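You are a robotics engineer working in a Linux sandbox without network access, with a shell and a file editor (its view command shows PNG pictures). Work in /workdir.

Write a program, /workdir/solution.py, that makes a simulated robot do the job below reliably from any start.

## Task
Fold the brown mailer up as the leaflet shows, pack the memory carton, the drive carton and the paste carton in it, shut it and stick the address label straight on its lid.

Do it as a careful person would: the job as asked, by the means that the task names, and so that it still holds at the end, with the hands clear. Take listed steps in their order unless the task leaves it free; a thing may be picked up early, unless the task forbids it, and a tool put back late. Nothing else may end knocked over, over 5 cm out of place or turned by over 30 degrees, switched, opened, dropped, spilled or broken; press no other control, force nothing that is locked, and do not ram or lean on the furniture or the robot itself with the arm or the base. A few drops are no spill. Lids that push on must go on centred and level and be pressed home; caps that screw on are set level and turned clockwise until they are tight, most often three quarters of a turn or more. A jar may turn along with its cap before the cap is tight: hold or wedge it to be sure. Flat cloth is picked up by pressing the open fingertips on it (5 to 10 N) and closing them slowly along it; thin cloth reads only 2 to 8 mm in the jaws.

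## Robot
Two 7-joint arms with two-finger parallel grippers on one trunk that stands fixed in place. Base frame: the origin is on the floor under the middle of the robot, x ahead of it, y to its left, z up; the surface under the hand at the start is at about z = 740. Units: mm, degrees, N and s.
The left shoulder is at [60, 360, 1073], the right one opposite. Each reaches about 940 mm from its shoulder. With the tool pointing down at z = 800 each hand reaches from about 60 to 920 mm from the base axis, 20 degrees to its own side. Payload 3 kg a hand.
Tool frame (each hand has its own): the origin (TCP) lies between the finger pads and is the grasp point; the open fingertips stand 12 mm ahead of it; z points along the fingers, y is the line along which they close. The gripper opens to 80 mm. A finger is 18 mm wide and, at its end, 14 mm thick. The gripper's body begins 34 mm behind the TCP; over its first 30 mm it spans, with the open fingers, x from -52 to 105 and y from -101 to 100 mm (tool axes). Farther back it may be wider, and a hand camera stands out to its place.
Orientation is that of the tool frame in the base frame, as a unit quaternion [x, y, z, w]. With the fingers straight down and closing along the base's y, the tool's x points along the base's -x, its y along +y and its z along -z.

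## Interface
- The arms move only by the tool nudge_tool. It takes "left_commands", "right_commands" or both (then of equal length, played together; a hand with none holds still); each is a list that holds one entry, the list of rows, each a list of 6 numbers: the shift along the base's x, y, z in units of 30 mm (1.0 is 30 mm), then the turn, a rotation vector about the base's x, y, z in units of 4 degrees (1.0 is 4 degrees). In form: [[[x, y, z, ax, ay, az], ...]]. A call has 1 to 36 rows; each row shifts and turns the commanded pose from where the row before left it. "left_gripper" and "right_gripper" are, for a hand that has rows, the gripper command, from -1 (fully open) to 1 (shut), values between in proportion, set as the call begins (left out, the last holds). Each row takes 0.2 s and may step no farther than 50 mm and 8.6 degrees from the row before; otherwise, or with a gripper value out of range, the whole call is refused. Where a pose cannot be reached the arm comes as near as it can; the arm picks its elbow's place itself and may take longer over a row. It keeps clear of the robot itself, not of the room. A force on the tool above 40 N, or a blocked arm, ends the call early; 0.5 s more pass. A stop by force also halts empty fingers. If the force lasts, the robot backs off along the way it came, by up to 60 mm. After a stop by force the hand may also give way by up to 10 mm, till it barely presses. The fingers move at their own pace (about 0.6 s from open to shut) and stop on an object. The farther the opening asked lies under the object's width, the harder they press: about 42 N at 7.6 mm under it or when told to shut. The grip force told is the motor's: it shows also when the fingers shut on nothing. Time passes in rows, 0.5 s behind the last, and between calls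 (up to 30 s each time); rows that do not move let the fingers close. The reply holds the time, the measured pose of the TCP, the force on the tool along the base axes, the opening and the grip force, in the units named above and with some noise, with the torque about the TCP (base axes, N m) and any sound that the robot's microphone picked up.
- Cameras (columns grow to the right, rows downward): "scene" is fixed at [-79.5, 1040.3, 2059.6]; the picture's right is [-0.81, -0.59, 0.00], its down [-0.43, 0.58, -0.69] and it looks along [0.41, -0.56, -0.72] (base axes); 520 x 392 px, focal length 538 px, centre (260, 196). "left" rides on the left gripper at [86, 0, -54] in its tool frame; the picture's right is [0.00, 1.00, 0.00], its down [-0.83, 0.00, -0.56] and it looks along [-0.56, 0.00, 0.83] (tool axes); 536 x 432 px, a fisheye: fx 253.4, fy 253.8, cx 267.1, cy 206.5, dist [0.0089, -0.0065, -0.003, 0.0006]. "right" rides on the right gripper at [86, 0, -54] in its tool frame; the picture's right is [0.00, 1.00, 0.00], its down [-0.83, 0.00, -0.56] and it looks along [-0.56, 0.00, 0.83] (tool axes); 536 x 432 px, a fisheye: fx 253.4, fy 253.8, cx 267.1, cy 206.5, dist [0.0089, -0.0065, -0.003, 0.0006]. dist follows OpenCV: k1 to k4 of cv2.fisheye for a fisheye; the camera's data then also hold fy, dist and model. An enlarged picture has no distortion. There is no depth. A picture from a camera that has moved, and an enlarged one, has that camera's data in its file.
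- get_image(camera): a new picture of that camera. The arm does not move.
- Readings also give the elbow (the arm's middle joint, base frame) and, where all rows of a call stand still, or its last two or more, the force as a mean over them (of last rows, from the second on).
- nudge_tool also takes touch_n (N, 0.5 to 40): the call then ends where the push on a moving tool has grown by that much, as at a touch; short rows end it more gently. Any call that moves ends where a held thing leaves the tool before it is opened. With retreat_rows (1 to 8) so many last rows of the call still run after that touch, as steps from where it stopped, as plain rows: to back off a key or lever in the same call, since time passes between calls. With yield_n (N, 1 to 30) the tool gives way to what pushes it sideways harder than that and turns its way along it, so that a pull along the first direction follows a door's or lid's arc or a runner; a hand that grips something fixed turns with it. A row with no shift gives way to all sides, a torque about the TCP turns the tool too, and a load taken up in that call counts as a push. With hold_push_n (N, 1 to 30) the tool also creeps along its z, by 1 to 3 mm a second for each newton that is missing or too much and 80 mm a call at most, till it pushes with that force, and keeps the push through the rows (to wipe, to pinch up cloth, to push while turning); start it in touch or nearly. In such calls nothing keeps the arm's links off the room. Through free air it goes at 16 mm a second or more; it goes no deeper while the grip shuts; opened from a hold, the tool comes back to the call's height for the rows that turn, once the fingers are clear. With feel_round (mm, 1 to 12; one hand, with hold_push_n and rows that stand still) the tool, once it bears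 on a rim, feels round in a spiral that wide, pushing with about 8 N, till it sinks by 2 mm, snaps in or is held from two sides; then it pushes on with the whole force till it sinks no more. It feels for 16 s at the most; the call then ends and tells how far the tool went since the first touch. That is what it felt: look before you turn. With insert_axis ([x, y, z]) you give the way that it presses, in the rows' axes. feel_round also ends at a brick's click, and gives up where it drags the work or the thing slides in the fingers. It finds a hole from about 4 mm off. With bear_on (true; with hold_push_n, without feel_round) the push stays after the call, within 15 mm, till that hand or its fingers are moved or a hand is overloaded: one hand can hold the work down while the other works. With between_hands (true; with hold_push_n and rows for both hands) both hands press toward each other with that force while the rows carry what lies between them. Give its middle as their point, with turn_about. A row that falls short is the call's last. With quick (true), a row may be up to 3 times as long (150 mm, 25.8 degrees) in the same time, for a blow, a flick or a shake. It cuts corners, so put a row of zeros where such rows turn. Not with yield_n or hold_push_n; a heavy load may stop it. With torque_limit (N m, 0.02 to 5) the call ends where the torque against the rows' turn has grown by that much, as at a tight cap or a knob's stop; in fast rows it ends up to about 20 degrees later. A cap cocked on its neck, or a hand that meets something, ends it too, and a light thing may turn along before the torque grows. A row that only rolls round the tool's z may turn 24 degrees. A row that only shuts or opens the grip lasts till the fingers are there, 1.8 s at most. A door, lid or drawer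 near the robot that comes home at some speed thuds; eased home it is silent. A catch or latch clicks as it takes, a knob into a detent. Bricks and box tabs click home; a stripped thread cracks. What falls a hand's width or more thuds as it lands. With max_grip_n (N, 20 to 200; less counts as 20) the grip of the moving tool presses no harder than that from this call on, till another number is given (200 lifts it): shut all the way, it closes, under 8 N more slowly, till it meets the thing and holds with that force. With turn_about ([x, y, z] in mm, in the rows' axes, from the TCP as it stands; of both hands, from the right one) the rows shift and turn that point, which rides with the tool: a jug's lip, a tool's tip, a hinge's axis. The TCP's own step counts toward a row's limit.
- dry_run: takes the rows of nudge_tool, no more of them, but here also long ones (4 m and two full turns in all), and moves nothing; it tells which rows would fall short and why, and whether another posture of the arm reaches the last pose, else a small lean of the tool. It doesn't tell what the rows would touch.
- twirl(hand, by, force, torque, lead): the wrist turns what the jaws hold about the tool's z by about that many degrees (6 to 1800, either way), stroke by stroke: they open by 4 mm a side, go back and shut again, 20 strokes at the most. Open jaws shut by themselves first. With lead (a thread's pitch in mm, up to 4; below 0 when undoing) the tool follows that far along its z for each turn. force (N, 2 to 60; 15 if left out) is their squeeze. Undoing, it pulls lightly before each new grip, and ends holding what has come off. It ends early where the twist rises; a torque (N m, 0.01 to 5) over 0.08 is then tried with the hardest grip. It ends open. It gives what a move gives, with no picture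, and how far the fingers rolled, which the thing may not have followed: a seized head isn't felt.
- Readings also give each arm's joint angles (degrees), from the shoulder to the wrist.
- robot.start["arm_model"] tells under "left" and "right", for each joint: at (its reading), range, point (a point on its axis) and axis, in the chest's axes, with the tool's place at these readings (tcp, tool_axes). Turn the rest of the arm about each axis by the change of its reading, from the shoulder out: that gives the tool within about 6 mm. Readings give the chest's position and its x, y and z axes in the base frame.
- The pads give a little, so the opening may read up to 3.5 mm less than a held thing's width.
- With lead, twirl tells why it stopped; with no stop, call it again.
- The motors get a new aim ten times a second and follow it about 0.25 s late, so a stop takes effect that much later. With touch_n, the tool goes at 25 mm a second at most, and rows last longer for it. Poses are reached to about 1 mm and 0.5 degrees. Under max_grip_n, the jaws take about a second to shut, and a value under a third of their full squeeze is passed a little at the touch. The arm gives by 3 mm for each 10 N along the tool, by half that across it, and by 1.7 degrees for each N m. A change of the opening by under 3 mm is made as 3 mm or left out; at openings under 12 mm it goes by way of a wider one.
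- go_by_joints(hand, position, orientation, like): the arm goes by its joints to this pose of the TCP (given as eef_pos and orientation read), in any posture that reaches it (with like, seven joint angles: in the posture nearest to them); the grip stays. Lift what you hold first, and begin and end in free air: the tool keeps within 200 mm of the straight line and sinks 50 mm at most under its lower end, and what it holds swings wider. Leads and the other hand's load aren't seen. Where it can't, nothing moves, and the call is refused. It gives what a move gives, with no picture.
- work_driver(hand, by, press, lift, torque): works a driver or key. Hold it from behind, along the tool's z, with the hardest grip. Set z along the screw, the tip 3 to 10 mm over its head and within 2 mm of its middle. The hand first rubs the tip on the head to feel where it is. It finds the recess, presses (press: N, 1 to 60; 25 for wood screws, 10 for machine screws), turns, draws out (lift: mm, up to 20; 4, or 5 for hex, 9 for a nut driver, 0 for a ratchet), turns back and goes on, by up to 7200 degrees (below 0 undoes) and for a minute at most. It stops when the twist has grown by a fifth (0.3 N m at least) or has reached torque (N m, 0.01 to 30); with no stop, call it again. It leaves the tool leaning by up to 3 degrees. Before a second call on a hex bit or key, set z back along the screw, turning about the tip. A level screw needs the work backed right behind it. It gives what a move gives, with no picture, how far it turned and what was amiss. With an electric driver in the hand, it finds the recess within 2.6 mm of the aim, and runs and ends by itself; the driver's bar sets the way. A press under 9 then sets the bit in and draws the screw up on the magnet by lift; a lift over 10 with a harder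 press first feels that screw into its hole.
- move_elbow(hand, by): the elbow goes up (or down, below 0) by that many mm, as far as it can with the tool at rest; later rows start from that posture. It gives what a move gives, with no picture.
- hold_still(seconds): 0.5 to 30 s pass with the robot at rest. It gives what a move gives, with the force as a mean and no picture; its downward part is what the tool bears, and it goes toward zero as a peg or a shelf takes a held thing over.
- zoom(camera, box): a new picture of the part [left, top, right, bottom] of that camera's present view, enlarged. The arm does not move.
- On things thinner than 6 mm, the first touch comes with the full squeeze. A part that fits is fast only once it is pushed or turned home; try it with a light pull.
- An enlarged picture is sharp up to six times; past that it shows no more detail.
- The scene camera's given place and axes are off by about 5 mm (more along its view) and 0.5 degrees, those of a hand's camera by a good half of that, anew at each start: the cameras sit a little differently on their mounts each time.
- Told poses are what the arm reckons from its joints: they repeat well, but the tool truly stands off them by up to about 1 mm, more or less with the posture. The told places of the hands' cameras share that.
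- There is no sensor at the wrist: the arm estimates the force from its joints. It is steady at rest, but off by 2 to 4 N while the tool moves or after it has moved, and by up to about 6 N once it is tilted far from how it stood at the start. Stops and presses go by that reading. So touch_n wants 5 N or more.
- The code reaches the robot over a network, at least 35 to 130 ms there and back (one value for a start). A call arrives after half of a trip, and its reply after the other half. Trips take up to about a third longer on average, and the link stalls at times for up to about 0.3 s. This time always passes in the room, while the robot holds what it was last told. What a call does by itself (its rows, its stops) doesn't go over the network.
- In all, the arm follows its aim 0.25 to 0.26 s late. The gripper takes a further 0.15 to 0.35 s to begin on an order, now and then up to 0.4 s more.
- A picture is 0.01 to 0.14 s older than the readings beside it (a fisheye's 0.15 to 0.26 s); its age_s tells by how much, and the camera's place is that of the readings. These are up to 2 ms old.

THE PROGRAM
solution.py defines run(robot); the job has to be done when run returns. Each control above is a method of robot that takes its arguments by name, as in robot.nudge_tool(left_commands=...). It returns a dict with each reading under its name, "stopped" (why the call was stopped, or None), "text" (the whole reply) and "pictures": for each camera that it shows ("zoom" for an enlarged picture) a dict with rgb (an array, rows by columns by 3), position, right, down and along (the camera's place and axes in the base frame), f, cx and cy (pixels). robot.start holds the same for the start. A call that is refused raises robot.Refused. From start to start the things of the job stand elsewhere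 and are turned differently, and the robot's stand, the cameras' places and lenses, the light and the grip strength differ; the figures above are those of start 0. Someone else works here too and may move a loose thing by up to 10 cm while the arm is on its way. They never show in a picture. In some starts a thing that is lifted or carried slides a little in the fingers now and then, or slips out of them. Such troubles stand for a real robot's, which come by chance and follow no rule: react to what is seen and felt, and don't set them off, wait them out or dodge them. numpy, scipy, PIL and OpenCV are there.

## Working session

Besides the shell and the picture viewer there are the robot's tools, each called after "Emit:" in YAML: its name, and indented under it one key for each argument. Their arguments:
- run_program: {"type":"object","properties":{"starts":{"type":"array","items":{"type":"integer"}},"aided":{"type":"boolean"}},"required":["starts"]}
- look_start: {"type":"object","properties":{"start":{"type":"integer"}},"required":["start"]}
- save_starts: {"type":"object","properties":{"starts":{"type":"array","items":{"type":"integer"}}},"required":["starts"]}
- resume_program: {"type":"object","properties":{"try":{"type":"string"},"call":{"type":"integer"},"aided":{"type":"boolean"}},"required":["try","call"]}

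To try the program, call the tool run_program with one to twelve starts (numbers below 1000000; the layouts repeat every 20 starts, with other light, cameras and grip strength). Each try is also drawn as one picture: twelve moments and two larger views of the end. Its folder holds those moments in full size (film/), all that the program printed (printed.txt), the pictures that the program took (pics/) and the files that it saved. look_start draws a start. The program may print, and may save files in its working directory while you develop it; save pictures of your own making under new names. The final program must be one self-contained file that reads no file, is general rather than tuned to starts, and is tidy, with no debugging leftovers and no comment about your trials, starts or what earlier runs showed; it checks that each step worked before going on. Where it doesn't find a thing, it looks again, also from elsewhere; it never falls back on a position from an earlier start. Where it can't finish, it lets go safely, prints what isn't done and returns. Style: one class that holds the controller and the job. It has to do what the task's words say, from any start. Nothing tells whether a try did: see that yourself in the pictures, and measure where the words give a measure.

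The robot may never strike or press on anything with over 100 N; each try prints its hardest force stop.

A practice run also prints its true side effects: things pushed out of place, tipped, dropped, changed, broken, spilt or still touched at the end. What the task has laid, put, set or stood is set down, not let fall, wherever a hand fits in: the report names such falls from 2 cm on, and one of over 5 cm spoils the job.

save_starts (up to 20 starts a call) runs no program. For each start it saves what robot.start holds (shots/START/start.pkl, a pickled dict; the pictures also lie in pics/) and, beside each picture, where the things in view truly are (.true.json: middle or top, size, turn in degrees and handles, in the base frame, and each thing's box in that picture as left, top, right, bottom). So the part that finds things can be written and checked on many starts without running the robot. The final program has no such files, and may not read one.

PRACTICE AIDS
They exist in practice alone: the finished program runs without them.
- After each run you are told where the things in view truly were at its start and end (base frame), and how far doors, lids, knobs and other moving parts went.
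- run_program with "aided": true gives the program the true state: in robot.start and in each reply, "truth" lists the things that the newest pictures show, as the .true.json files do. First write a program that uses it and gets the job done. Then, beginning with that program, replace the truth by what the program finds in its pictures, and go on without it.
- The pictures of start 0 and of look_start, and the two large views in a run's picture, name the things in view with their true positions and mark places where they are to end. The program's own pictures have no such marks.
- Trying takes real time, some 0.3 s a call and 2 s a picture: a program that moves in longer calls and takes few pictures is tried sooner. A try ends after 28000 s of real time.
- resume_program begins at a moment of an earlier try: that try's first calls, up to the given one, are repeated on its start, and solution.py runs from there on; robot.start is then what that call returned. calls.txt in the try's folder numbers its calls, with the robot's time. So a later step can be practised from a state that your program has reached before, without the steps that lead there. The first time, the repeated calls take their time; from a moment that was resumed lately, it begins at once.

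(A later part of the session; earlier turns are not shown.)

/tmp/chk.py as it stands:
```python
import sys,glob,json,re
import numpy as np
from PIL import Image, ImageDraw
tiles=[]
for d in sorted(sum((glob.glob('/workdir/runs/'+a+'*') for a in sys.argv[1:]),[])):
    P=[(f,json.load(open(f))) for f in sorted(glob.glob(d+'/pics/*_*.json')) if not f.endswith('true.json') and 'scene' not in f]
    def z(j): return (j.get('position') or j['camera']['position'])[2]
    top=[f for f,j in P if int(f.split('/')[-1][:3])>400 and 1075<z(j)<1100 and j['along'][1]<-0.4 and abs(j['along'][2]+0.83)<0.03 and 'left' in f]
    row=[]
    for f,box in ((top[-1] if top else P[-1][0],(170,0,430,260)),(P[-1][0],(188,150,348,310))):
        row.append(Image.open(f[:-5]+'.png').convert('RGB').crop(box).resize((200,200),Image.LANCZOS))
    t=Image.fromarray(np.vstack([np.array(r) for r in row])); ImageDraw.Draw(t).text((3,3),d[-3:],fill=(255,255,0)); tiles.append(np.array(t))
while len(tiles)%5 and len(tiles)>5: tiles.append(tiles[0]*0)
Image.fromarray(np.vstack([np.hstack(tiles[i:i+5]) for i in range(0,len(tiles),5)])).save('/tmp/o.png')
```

```bash
cd /workdir && python /tmp/chk.py 103 && ls; ls runs 2>/dev/null | tail -5; wc -l solution.py
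```

```text
__pycache__
dev
final.py
pics
runs
shots
solution.py
src
start0
v1_final.py
v2_final.py
v3_final.py
v4_final.py
103_start473
103_start474
103_start476
103_start478
103_start498
1675 solution.py
```

```bash
cd /workdir && cat src/d_job.py
```

```text
    # ---- Poses on the mailer ----

    def tcp(self, point, rotation):
        return self.placed(vec(*point), self.place), turn(Z, self.place[2]) @ rotation

    def tip(self, point, rotation):
        return self.tcp(vec(*point) - TIP * rotation[:, 2], rotation)

    def along(self, direction):
        return turn(Z, self.place[2]) @ direction

    def local(self, point):
        return (point - vec(*self.place[:2], TABLE)) @ turn(Z, self.place[2])

    def pin_pose(self, u, v, lean, height):
        return self.tip((u, v, 2 * HALF + polar(lean, 9)[1] + height), downward(np.sign(v) * 90, lean))

    def flap_pose(self, flap, side, angle, under=0, gap=0, up=0):
        """The shut fingertips at the free edge of a flap that stands at an angle, or so far under that edge."""
        (u, v), outward, length, camera, lean, aside = FLAPS[flap]
        narrow = outward == camera
        edge = polar(angle, length, -HALF) - polar(max(angle, 90 if narrow else 105), under)
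        u, v = vec(u, v + (aside if under else 0)) + polar(outward, edge[0] + gap + (8 if narrow else 12.5))
        return self.tip((u, side * v, HALF + edge[1] + up), downward(side * camera, np.interp(angle, (50, 100), (0, lean))))

    def flap_axis(self, flap, side, angle):
        """From the free edge of a flap toward its crease."""
        flat, up = polar(angle)
        return -self.along(vec(*polar(side * FLAPS[flap][1], flat), up))

    def front_pose(self, side, angle, radius=57):
        out, up = polar(angle, radius)
        return self.tcp((-56.5 - out, side * 65, HALF + up), turn(Y, angle - 90) @ downward(side * 90, 15))

    def ear_pose(self, side, angle, height=40):
        """One finger of the half-open hand behind a front ear."""
        out, back = polar(angle, 38, -HALF)
        return self.tip((back - 84.5 + np.interp(angle, (75, 105), (-18, 0)), side * (104 + out), height),
                        turn(Y, np.interp(angle, (0, 50), (9, 0))) @ downward(side * 90, np.interp(angle, (-20, 75), (-10, 12))))

    def wing_grip(self, back, wing, bend=0, radius=47):
        """The jaws on the right wing, by which the back wall is first raised."""
        lid = rising(back + bend)
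        flat, up = polar(wing)
        out = -flat * Y + up * rising(back + bend + 90)
        return self.tcp(vec(56.5, -87.5, HALF) + 68 * rising(back) + 66 * lid + radius * out, frame(-out, -lid))

    def corner_pose(self, side, back, lid, away=0, slant=36, v=74, radius=93):
        """The jaws on a side edge of the lid."""
        up = rising(back + lid)
        c, s = polar(slant)
        fingers = -(c * side * Y + s * up)
        return self.tip(vec(56.5, side * v, HALF) + 68 * rising(back) + radius * up - away * fingers, frame(fingers, s * side * Y - c * up))

    def inner_grip(self, side, outer, inner, radius=52):
        """The jaws on an inner wall, given its slope and that of its outer wall."""
        v, z = vec(98, HALF) + polar(outer, 68.3) + polar(outer + (inner - outer) / 4, 6.8) + polar(inner, radius)
        return self.tcp((-6, side * v, z), turn(X, side * (inner - 90)) @ downward(180, 8))

    def straddle_pose(self, side, opening, v, z, lean):
        """The jaws over a side wall, with the edge of the outer pad at (v, z)."""
        rotation = turn(X, -side * lean) @ downward(180, np.interp(v, (150, 215), (8, 0)))
        v, z = vec(v, z) + polar(90 - lean, TIP, opening / 2)
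        return self.tcp((-6, side * v, z), rotation)

    def wing_pose(self, side, angle, radius=38, gap=0):
        """The shut fingers lie behind a wing of the upright lid."""
        rotation = frame(vec(0, *polar(15, -1)) * (1, side, 1), -Z)
        normal, out = vec(*polar(side * angle), 0), vec(*polar(side * (angle + 90)), 0)
        gap += HALF + 9 * abs(rotation[:, 0] @ normal) + 14 * abs(rotation[:, 1] @ normal)
        return self.tip(LID_HINGE + (0, side * 87, 66) + radius * out + gap * normal, rotation)

    def tuck_grip(self, tuck, away=0, lid=0):
        """The right jaws on the side edge of the tuck flap."""
        position, rotation = self.corner_pose(-1, 90, 0, away, 15, 68, 151)
        offset, bend = position - self.placed(LID_HINGE + LID_LENGTH * Z, self.place), turn(self.along(-Y), lid + tuck)
        return self.placed(LID_HINGE + LID_LENGTH * rising(90 + lid), self.place) + bend @ offset, bend @ rotation @ turn(Z, 180)

    def fork_pose(self, lid, opening, reach=62, gap=0):
        """The right jaws astride the ridge of lid and tuck; the rear fingertip lies on the lid, so far from the ridge."""
        rotation = turn(Y, np.interp(lid, (0, 63, 70, 80), (52, -11, -9, 0))) @ downward(-90)
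        point = LID_HINGE - 14 * Y + (LID_LENGTH - reach) * rising(90 + lid) + (HALF + gap) * rising(lid)
        return self.tip(point + opening / 2 * rotation[:, 1], rotation)

    # ---- Holding the mailer ----

    def planar(self, hand):
        position, rotation = self.pose(hand)
        return vec(*(position + TIP * rotation[:, 2])[:2], bearing(rotation[:, 1]))

    def hold(self, hand, by):
        self.holder, self.held_by, self.anchor = hand, by, (self.planar(hand), self.place)

    def follow(self):
        """The mailer goes where the hand that holds it goes."""
        (then, place), now = self.anchor, self.planar(self.holder)
        change = wrap(now[2] - then[2])
        self.place = vec(*(now[:2] + polar(change, *(place - then)[:2])), wrap(place[2] + change))

    def hover(self, hand, pose, height, grip, folds=()):
        """Hops to pose() and looks at the mailer from there, again and again if it has been moved."""
        if self.postures[hand] == FROM_ABOVE and self.reading[hand + '_joint angles'][1] < 35:
            self.rest(hand)
        for _ in range(4):
            self.hop(hand, pose(), height, grip)
            if self.look(hand, folds=folds) < 12:
                return
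            if self.held_by == 'pin':
                break
        raise RuntimeError('the mailer has moved')

    def away(self, hand, height=180):
        """Takes a hand to its side of the mailer, from where it sees all of it; to see the lid, it leans."""
        heading = np.clip(self.place[2], -30, 30)
        lean, grip = (20, 80) if self.folds['left wing'] > 60 else (0, None)
        position = self.placed(vec(60 if self.folds['back'] < 25 else -25, SIDE[hand] * 255, height), (*self.place[:2], heading))
        self.hop(hand, (position, downward(heading + SIDE[hand] * 90, lean)), height - 70, grip)

    def bear(self, hand):
        """Sets the push of a pinning hand to 25 N."""
        self.shift(hand, (self.force(hand) - 25 * Z) * (0.4, 0.4, 0.36), 3)

    def pin(self, hand, u, v, lean, level=0):
        """Holds the mailer down with both fingertips."""
        self.move(hand, [self.pin_pose(u, v, lean, level + 4)], 30)
        self.move(hand, [self.pin_pose(u, v, lean, level - 9)], 4)
        self.bear(hand)
        self.hold(hand, 'pin')

    def put_pin(self, hand, u, v, lean):
        self.hover(hand, lambda: self.pin_pose(u, v, lean, 100), 100, 80)
        self.pin(hand, u, v, lean)

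    def renew_hold(self):
        """A force stop makes both hands give way."""
        if self.held_by == 'pin' and self.force(self.holder)[2] < 15:
            self.aim[self.holder] = self.pose(self.holder)
            self.bear(self.holder)
            self.bear(self.holder)
        if self.held_by == 'lid' and self.force(self.holder)[2] < 7:
            self.press_down(self.holder, 16)

    def release(self, away=70):
        hand = self.holder
        if self.held_by == 'pin':
            self.follow()
            self.move(hand, [(self.pose(hand)[0] + away * Z, self.aim[hand][1])], 35)
        else:
            self.grip(hand, 44)
            self.shift(hand, -away * self.aim[hand][1][:, 2])
        self.holder = self.held_by = None

    def clamp(self, hand, what, thickest=7):
        self.grip(hand, 0)
        if not 1.2 < self.opening(hand) < thickest:
            raise RuntimeError(f'the {what} is not in the jaws')

    # ---- Folding ----

    def loosen(self, hand, flap, side, force):
        """Pushes on the edge of a flat flap and lifts it, so that it stays open by a finger's width."""
        def pose(angle=0, gap=0, up=0):
            return self.flap_pose(flap, side, angle, 0, gap, up)

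        self.move(hand, [pose(0, -14, 6)], 30)
        self.move(hand, [pose(0, -14)], 3)
        level = self.pose(hand)[0][2] - pose(up=2 * HALF)[0][2]
        self.move(hand, [pose(0, -14, 6), pose(0, 6, 6)], 10)
        for _ in range(4):
            self.renew_hold()
            low, pushing = pose(0, 6, level + 0.65), 0
            if not self.play({hand: [shifted(low, 2 * Z), low, low]}, 8):
                error = self.pose(hand)[0][2] - low[0][2]
                if abs(error) > 0.8:
                    self.shift(hand, -error / 2 * Z)
                self.push(hand, self.flap_axis(flap, side, 0), force, [low] * 7)
                self.follow()
            if not self.reading['stopped']:
                pushing = self.push(hand, self.flap_axis(flap, side, 20), force,
                                    [pose(angle) for angle in (0, 1.5, 4, 7, 10, 14, 18, 22, 26, 30, 34, 38, 42, 42, 42)])
                self.follow()
            height = self.local(self.pose(hand)[0])[2] - 8
            clear = self.pose(hand)[0] - 7 * self.flap_axis(flap, side, 0) + 3 * Z, self.aim[hand][1]
            self.move(hand, [clear, pose(0, 0, 0.8 * height + 4), pose(0, 7, 0.4 * height + 4)])
            self.aim[hand] = self.pose(hand)[0], self.aim[hand][1]
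            self.follow()
            if pushing > 3.5:
                return level
        raise RuntimeError(f'the {flap} does not come up')

    def bend(self, hand, flap, side, level, top, dwell, press=0):
        """Gets under a loosened flap and bends it far enough over for it to spring back to where it should stand."""
        def pose(angle, under=11, gap=0, up=0):
            return self.flap_pose(flap, side, angle, under, gap, up)

        low = pose(0, 0.01, 5, level + 2.5)
        self.move(hand, [low], 20)
        self.push(hand, self.flap_axis(flap, side, 0), 8, [low] * 8)
        self.push(hand, self.flap_axis(flap, side, 10), 8, [pose(angle, 10) for angle in (9, 12, 16, 21, 27, 33, 39, 45, 51, 57)])
        if self.reading['stopped']:
            raise RuntimeError(self.reading['stopped'])
        self.follow()
        self.move(hand, [pose(angle) for angle in (*range(70, top, 8), top)], 13)
        for _ in range(3 if press else 0):
            self.push(hand, self.flap_axis(flap, side, 60), press, [self.aim[hand]] * 16)
            if not self.reading['stopped']:
                break
            self.renew_hold()
        self.wait(dwell)
        self.move(hand, [pose(angle) for angle in np.linspace(top, top / 2, 4)[1:]] + [pose(top / 2, 1, 12, 15)], 28)
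        self.follow()

    def lift_flap(self, flap, side, force, top, dwell):
        hand, name = HAND[side], f'{HAND[side]} {flap}'
        self.renew_hold()
        self.hover(hand, lambda: self.flap_pose(flap, side, 0, 0, -14, 100), 100, 0, [name])
        level = self.loosen(hand, flap, side, force) if self.folds[name] < 10 else 0
        self.bend(hand, flap, side, level, top, dwell)
        self.folds[name] = 0.56 * top

    def check_fold(self, hand, name, least):
        self.away(hand)
        self.look(hand, folds=[name])
        if self.folds[name] < least:
            raise RuntimeError(f'the {name} is not folded')

    def front_is_near(self):
        """Whether the front wall lies too near the right shoulder for that arm."""
        return np.linalg.norm(self.placed(-125 * X, self.place)[:2] - SHOULDER[RIGHT]) < 340

    def raise_front(self):
        if self.folds['front'] > 70:
            return
        facing = 1 if abs(self.place[2]) < 90 else -1
        cramped = self.gaps(self.zone([oblong(40, 140, 0, facing * 172)]), self.feeder_rim(), self.place).min() < 12
        worker, holder = (LEFT, RIGHT) if cramped or self.front_is_near() or self.place[2] < -20 else (RIGHT, LEFT)
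        side = SIDE[worker] * facing
        for _ in range(3):
            self.play({holder: self.winding(holder, self.pin_pose(60, -side * 38, 20, 90)),
                       worker: self.winding(worker, self.flap_pose('front', side, 0, 0, -14, 100))}, 48, 8.5, {holder: 80, worker: 0})
            if self.look(LEFT, RIGHT) < 12:
                break
        self.pin(holder, 60, -side * 38, 20)
        if self.look(worker) > 12:
            raise RuntimeError('the mailer has moved')
        level = self.loosen(worker, 'front', side, 10) if self.folds['front'] < 10 else 0
        self.release(10)
        self.pin(holder, 120, -side * 42, 18)
        self.bend(worker, 'front', side, level, 134, 3, 26)
        self.folds['front'] = 86
        self.release(100)
        self.away(holder)
        self.check_fold(worker, 'front', 70)

    def take_front(self, side):
        hand = HAND[side]
        if self.holder == hand:
            return
        if self.holder:
            self.release()
        self.away(HAND[-side])
        self.hover(hand, lambda: self.front_pose(side, 86, 125), 110, 44)
        self.move(hand, [self.front_pose(side, 86)])
        self.clamp(hand, 'front wall')
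        self.folds['front'] = 86
        self.hold(hand, 'front')

    def slide(self, route):
        """The hand that holds the mailer slides it through the places."""
        position, rotation = self.aim[self.holder]
        poses = [(self.placed(self.local(position), place) + Z, turn(Z, place[2] - self.place[2]) @ rotation) for place in route]
        self.move(self.holder, poses[:-1] + [shifted(poses[-1], -Z)], 12, 4)
        self.follow()

    def carry_blank(self):
        self.take_front(1 if self.front_is_near() else -1)
        self.slide(self.work_place)

    def fold_front_ear(self, side):
        hand, name = HAND[side], f'{HAND[side]} front ear'
        self.take_front(-side)
        self.hover(hand, lambda: self.ear_pose(side, -45, 100), 100, 50)
        self.move(hand, [self.ear_pose(side, -45)], 30)
        self.move(hand, [self.ear_pose(side, angle) for angle in range(-22, 125, 12)], 20)
        self.move(hand, [self.tip((-51.3, side * 69, 40), turn(Y, -3) @ downward(side * 90, 12))] * 3, 8, grip=20)
        self.wait(3)
        self.move(hand, [self.ear_pose(side, angle) for angle in (122, 100, 85)] + [self.ear_pose(side, 85, 90)], 20, grip=50)
        self.folds[name] = 87
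        self.check_fold(hand, name, 60)

    def pin_beside(self, side, u):
        """The hand on one side pins the lid's root while the other one works."""
        if (self.holder, self.held_by) != (HAND[side], 'pin'):
            if self.holder:
                self.release()
            self.away(HAND[-side])
            self.put_pin(HAND[side], u, side * 58, 10)

    def fold_back_ear(self, side):
        self.pin_beside(-side, 100 if side > 0 else 135)
        self.lift_flap('back ear', side, 9, 150, 3)
< truncated lines 303-625 >
        self.move(RIGHT, [self.tuck_grip(tuck, 0, lid)], 20)
        self.clamp(RIGHT, 'tuck flap')
        if lid > 12:
            self.move(RIGHT, [self.tuck_grip(tuck, 0, angle) for angle in np.linspace(lid, -lid / 2, 12)], 12)
            self.wait(3)
        self.move(RIGHT, [self.tuck_grip(tuck)], 8)
        self.push(RIGHT, -Z, 12, [self.tuck_grip(angle) for angle in (*[tuck] * 4, *range(round(tuck), 86, 5), *[86] * 12)])
        self.clamp(RIGHT, 'tuck flap')
        self.move(RIGHT, [self.tuck_grip(angle) for angle in (78, 70, 62, 54)])
        self.folds.update(lid=4, tuck=52)
        self.grip(RIGHT, 30)
        self.move(RIGHT, [self.tuck_grip(54, 110)], 30)

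    def tuck_in(self):
        """Takes lid and tuck flap between the open fingers and swings them down, the flap drawn in past the front wall."""
        self.rest(RIGHT, CAMERA_UP)
        self.pin_box()
        self.crease_tuck()
        self.rest(RIGHT, HIGH_ELBOW)
        self.hop(RIGHT, self.fork_pose(4, 64, 0, 15), 270, 64)
        self.move(RIGHT, [self.fork_pose(4, 64, 10, 8), self.fork_pose(4, 64, 30, 3), self.fork_pose(4, 64, 62, -2)], 5)
        self.release(20)
        self.shift(LEFT, self.along(vec(-10, 55, 5)))
        self.move(LEFT, [self.side_view()], 40, grip=80)
        self.folds.update(lid=6, tuck=105)
        self.look(LEFT, folds=['lid', 'tuck'])
        if self.folds['tuck'] < 84:
            raise RuntimeError('the tuck flap is not bent far enough')
        self.move(RIGHT, [self.fork_pose(4, 64)], 4)
        self.move(RIGHT, [self.fork_pose(angle, 64) for angle in np.linspace(4, 40, 6)], 10, 4)
        self.move(RIGHT, [self.fork_pose(42, 54)] * 3, grip=54)
        self.move(RIGHT, [self.fork_pose(angle, 54) for angle in np.linspace(42, 64, 5)], 8, 4)
        self.move(RIGHT, [self.fork_pose(angle, 60) for angle in (65, 67, 69, 71)], grip=60)
        self.move(RIGHT, [self.fork_pose(72, 70), self.fork_pose(73, 80), self.fork_pose(74, 80)], grip=80)
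        self.move(RIGHT, [self.fork_pose(angle, 80) for angle in (80, 85, 88)], 4)
        self.move(RIGHT, [shifted(self.aim[RIGHT], 40 * Z), shifted(self.aim[RIGHT], 150 * Z)])
        self.folds.update(lid=80, tuck=98)
        self.away(LEFT, 220)
        self.look(LEFT, folds=['lid', 'tuck'])
        if not self.is_tucked():
            raise RuntimeError('the tuck flap is not in the box')

    def is_tucked(self):
        return self.folds['lid'] > 62 and self.folds['tuck'] > 75

    def shut_lid(self):
        if not self.is_tucked():
            self.tuck_in()
        self.hop(RIGHT, self.tcp((-32, 0, 130), downward(-90)), 110, 0)
        self.move(RIGHT, [self.tcp((-32, 0, 88), downward(-90))], 8)
        self.press_down(RIGHT, 18, 15)
        home = self.local(self.pose(RIGHT)[0])[2] < 84
        self.move(RIGHT, [shifted(self.pose(RIGHT), 80 * Z)])
        self.folds.update(lid=91, tuck=88)
        if not (home and self.lid_is_shut()):
            raise RuntimeError('the lid is not shut')

    def lid_is_shut(self):
        for hand in SIDE:
            self.away(hand, 220)
        self.look(LEFT, RIGHT, folds=['lid', 'tuck'])
        return self.is_tucked() and self.folds['lid'] > 86

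    # ---- Label ----

    @staticmethod
    def slanted(heading, tip, pitch):
        """The jaws open up and down and point along the heading, down by the pitch."""
        rotation = turn(Z, heading) @ frame(rising(-pitch), Y)
        return tip - TIP * rotation[:, 2], rotation

    def take_label(self):
        """The lower finger lifts the label's free end before the jaws shut, which would else push it along the feeder."""
        def find(views, guess, span):
            return self.find_label(views, guess, (span, span, 60 if span < 200 else 175))

        def pose(forward, up):
            return self.slanted(self.label[2], self.placed(vec(forward - 42.5, 0, LABEL_HEIGHT + up), self.label), 40)

        self.rest(LEFT, HIGH_ELBOW)
        for _ in range(4):
            before = self.label
            self.hop(LEFT, (self.placed(vec(0, 0, LABEL_HEIGHT + 110), before), downward(before[2] + 180)), 170, 80)
            self.label = self.seek(LEFT, find, before)
            if self.distance(before, self.label) < 15:
                break
        path = [pose(*point) for point in ((-30, 130), (-28, 70), (-25, -2), (16.5, -2), (34, 70), (20, 140))]
        (start, rotation), end = path[-1], self.label_pose(LABEL_PITCH, LABEL_PITCH, 110)
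        onward = [(start + share * (end[0] - start), turn(Z, share * wrap(self.place[2] - self.label[2])) @ rotation)
                  for share in (0.2, 0.4, 0.6, 0.8)]
        self.swing(LEFT, path[0], self.posture_for(LEFT, [*path, *onward, end, self.label_pose(0, 0)]))
        self.move(LEFT, [pose(-25, -2)], grip=28)
        self.move(LEFT, [pose(16.5, -2)], 10)
        self.move(LEFT, [pose(16.5, 11)], 3)
        self.grip(LEFT, 0, 5)
        self.move(LEFT, [pose(20, 25), pose(28, 50), pose(34, 70)], 6)
        self.move(LEFT, path[-1:])
        self.carried = 'label'

    def label_pose(self, end, middle, up=0, slip=(0, 0, 0)):
        """The left hand's pose when the label's free third and its middle third slope by so much.

        The slip tells how the label sits in the jaws: shifted to the camera's side, farther out, and turned.
        """
        u, z = vec(42.5, 70.4 + up) + polar(180 - end, 28.3) + polar(180 - middle, 28.3) + polar(180 - LABEL_PITCH, 21.5)
        position, rotation = self.slanted(self.place[2], self.placed(vec(u, LABEL_V, z), self.place), LABEL_PITCH)
        turned = rotation @ turn(Y, -slip[2])
        return position + TIP * rotation[:, 2] - turned @ (slip[0], 0, slip[1] + TIP), turned

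    def label_slip(self):
        """Measures with the right camera how the label sits in the left jaws."""
        position, rotation = self.pose(LEFT)
        face = self.outline([(x, 0, z) for z, x in oblong(-7, 78, -30, 30)], 3)

        def shape(values, view):
            hanging = face @ (turn(Y, values[2]) @ turn(X, values[3])).T + (values[0], 0, values[1] + TIP)
            return [hanging @ rotation.T + position]

        view = self.picture(RIGHT)
        view['seen'] = view['round']
        values, agree, _ = max((self.fit([view], 'light', shape, (0, 0, skew, 0), (6, 6, 10, 6)) for skew in (0, -12, 12)), key=lambda fit: fit[1])
        if agree < 0.4:
            self.carried = None
            raise RuntimeError('the label is not in the jaws')
        return values[:3]

    def dab_pose(self, u, up, lean):
        rotation = downward(-20 if lean else 0, lean)
        return self.tip(vec(u, LABEL_V, 70.2 + up) - (9 if lean else 0) * rotation[:, 0], rotation)

    def stick_label(self):
        """Lays the label's free end on the lid, holds it there while the jaws let go, and presses it all down."""
        if not self.carried:
            self.take_label()
        self.rest(RIGHT, HIGH_ELBOW)
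        self.move(LEFT, [self.label_pose(LABEL_PITCH, LABEL_PITCH, 110)], 30)
        self.move(RIGHT, [self.tcp((100, -260, 220), downward(-45, 20))], 45, 8.5, 80)
        self.look(RIGHT)
        self.move(LEFT, [self.label_pose(LABEL_PITCH + 5, LABEL_PITCH + 3, 25)], 20)
        self.move(RIGHT, [self.tcp((165, -200, 190), downward(-30, 20)), self.tcp((165, -60, 190), downward(-15, 20))], 40, 8.5)
        self.look(RIGHT)
        slip = self.label_slip()
        self.move(LEFT, [self.label_pose(LABEL_PITCH + 5, LABEL_PITCH + 3, up, slip) for up in (15, 0)]
                  + [self.label_pose(LABEL_PITCH * (1 - share), LABEL_PITCH * (1 - share / 1.5), 0, slip) for share in np.linspace(0, 1, 6)], 5)
        self.move(LEFT, [self.label_pose(0, 8, 0, slip), self.label_pose(0, 0, 0, slip)], 3)
        self.move(RIGHT, [self.dab_pose(70, 45, 50), self.dab_pose(30, 14, 50), self.dab_pose(8, 3, 50)], 15, grip=0)
        self.press_down(RIGHT, 12, 7)
        self.carried = None
        upper = self.aim[LEFT][1][:, 1] * np.sign(self.aim[LEFT][1][2, 1])
        self.move(LEFT, [shifted(self.aim[LEFT], upper * rise) for rise in (3, 7, 7)], grip=14)
        self.shift(LEFT, self.along(-21 * X), 2)
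        self.shift(LEFT, self.along(vec(-30, 0, 10)), 6)
        self.shift(LEFT, self.along(vec(0, 200, 60)), 40)
        self.move(RIGHT, [shifted(self.pose(RIGHT), 30 * Z), self.dab_pose(30, 40, 0)], spin=8)
        for u in (30, 1, -28):
            self.move(RIGHT, [self.dab_pose(u, 20, 0), self.dab_pose(u, u / 40, 0)], 8)
            self.press_down(RIGHT, 10, 6)
            self.aim[RIGHT] = self.pose(RIGHT)
            self.shift(RIGHT, 20 * Z)
        self.shift(RIGHT, 110 * Z)

    def check_label(self):
        face = self.outline([(*p, 70.7) for p in oblong(-42.5, 42.5, -30, 30)], 3)
        if not self.lid_is_shut():
            self.shut_lid()
        values, agree, _ = self.fit([self.picture(hand) for hand in SIDE], 'pale', lambda values, view: [self.placed(face, values)],
                                    (*self.placed(vec(0, LABEL_V, 0), self.place)[:2], self.place[2]), (8, 8, 8))
        if agree < 0.45 or abs(wrap(values[2] - self.place[2])) > 5:
            raise RuntimeError('the label is not seen straight on the lid')

    # ---- The job ----

    def view_from(self, centre, x, y, z, camera, lean=0):
        """Views from both hands, which stand on either side of a point."""
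        self.play({hand: self.winding(hand, (vec(centre[0] + x, centre[1] + side * y, z), downward(side * camera, lean)))
                   for side, hand in HAND.items()}, 48, 8.5, dict.fromkeys(SIDE, 80))
        return [self.picture(hand) for hand in SIDE]

    def survey(self):
        """Finds the blank, the cartons, the label and the free part of the table."""
        for x, z in ((480, 1080), (620, 1080), (380, 1050)):
            views = self.view_from((0, 0), x, 200, z, 180, -15)
            place, score = self.find_mailer(views, (500, 50, 0), (260, 330, 175))
            if score > 0.5:
                views += self.view_from(place, 50, 170, 990, 90) + self.view_from(place, 130, 150, 960, 45)
                self.place, agree = self.calibrate(views, place)
                if agree > 0.55:
                    break
        else:
            raise RuntimeError('the mailer is not found')
        self.label, score = self.find_label(views[0::2], (620, self.place[1] + 300, 0), (280, 300, 60))
        if score < 0.5:
            self.label = self.seek(LEFT, lambda views, guess, span: self.find_label(views, guess, (span, span, 175)), self.label)
        self.rest(LEFT)
        for name in CARTONS:
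            place, score = self.find_carton(views[1::2], name, (540, self.place[1] - 230, 0), 330)
            self.cartons[name] = place if score > 0.5 else \
                self.seek(RIGHT, lambda views, guess, span: self.find_carton(views, name, guess, span), place)
        self.map_table(views)

    def let_go(self, for_good=True):
        """Puts down a carton, opens the jaws and takes the hands up and aside. Between tries, lid and label stay held."""
        if self.carried in CARTONS and self.opening(RIGHT) > 10:
            self.aim[RIGHT], pose = self.pose(RIGHT), self.carton_pose(self.carried, self.cartons[self.carried])
            self.play({RIGHT: [self.roomy(self.aim[RIGHT])]})
            self.round_lid(self.roomy(pose, 30), 100)
            self.set_down(pose)
        if for_good or self.carried in CARTONS:
            self.carried = None
        if for_good or self.held_by != 'lid' or not 1.2 < self.opening(self.holder) < 7:
            self.holder = self.held_by = None
        free = [hand for hand in SIDE if hand != self.holder and not (hand == LEFT and self.carried)]
        for hand in free:
            self.aim[hand] = self.pose(hand)
            self.play({hand: [self.aim[hand]] * 3}, grips={hand: min(self.opening(hand) + 26, 80)}, max_grip_n=200)
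            self.play({hand: [shifted(self.pose(hand), -80 * self.aim[hand][1][:, 2])]})
        for hand in free:
            self.rest(hand)
        return free

    def recover(self, folds):
        free = self.let_go(for_good=False)
        if self.place is not None:
            for hand in free:
                self.away(hand, 230)
            self.look(*free, folds=folds)

    def attempt(self, what, step, *arguments, folds=(), tries=5):
        """Does a step; when it fails, steps back, looks at the folds that it concerns and tries again."""
        for count in range(1, tries + 1):
            try:
                if count > 1:
                    self.recover(folds)
                return step(*arguments)
            except (RuntimeError, ValueError, IndexError) as error:
                if count == tries:
                    raise RuntimeError(f'{what}: {error}') from None
                print(f'Trying again to {what}: {error}')

    def make_room(self):
        route, parks = self.plan()
        for name, place in parks.items():
            self.rest(RIGHT)
            self.attempt(f'move the {name} carton aside', self.park, name, place)
        self.work_place = route
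        self.rest(RIGHT)

    def steps(self):
        yield 'find the things', self.survey, (), ()
        yield 'make room', self.make_room, (), ()
        yield 'raise the front wall', self.raise_front, (), ['front']
        yield 'slide the blank to where there is room', self.carry_blank, (), ['front']
        for side, name in HAND.items():
            yield f'fold the {name} front ear', self.fold_front_ear, (side,), [f'{name} front ear']
        for side, name in HAND.items():
            yield f'fold the {name} back ear', self.fold_back_ear, (side,), [f'{name} back ear']
        yield 'raise the back wall', self.raise_back, (), ['back', 'right wing']
        for side, name in HAND.items():
            yield f'fold the {name} wall', self.fold_wall, (side,), ()
        for name in CARTONS:
            yield f'pack the {name} carton', self.pack, (name,), ()
        yield 'slide the box within reach of both arms', self.carry_box, (), ()
        for side, name in HAND.items():
            yield f'fold the {name} wing', self.fold_wing, (side,), [f'{name} wing']
        yield 'shut the lid', self.shut_lid, (), ['lid', 'tuck']
        yield 'stick the label on', self.stick_label, (), ()
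        yield 'check the label', self.check_label, (), ()

    def work(self):
        steps = list(self.steps())
        for index, (what, step, arguments, folds) in enumerate(steps):
            try:
                self.attempt(what, step, *arguments, folds=folds)
            except RuntimeError as error:
                print(f'Gave up: {error}. Not done: ' + '; '.join(entry[0] for entry in steps[index:]) + '.')
                try:
                    self.let_go()
                except RuntimeError as error:
                    print(f'The hands could not be cleared: {error}')
                return
        print('The mailer is folded, packed, shut and labelled.')


def run(robot):
    MailerJob(robot).work()
```

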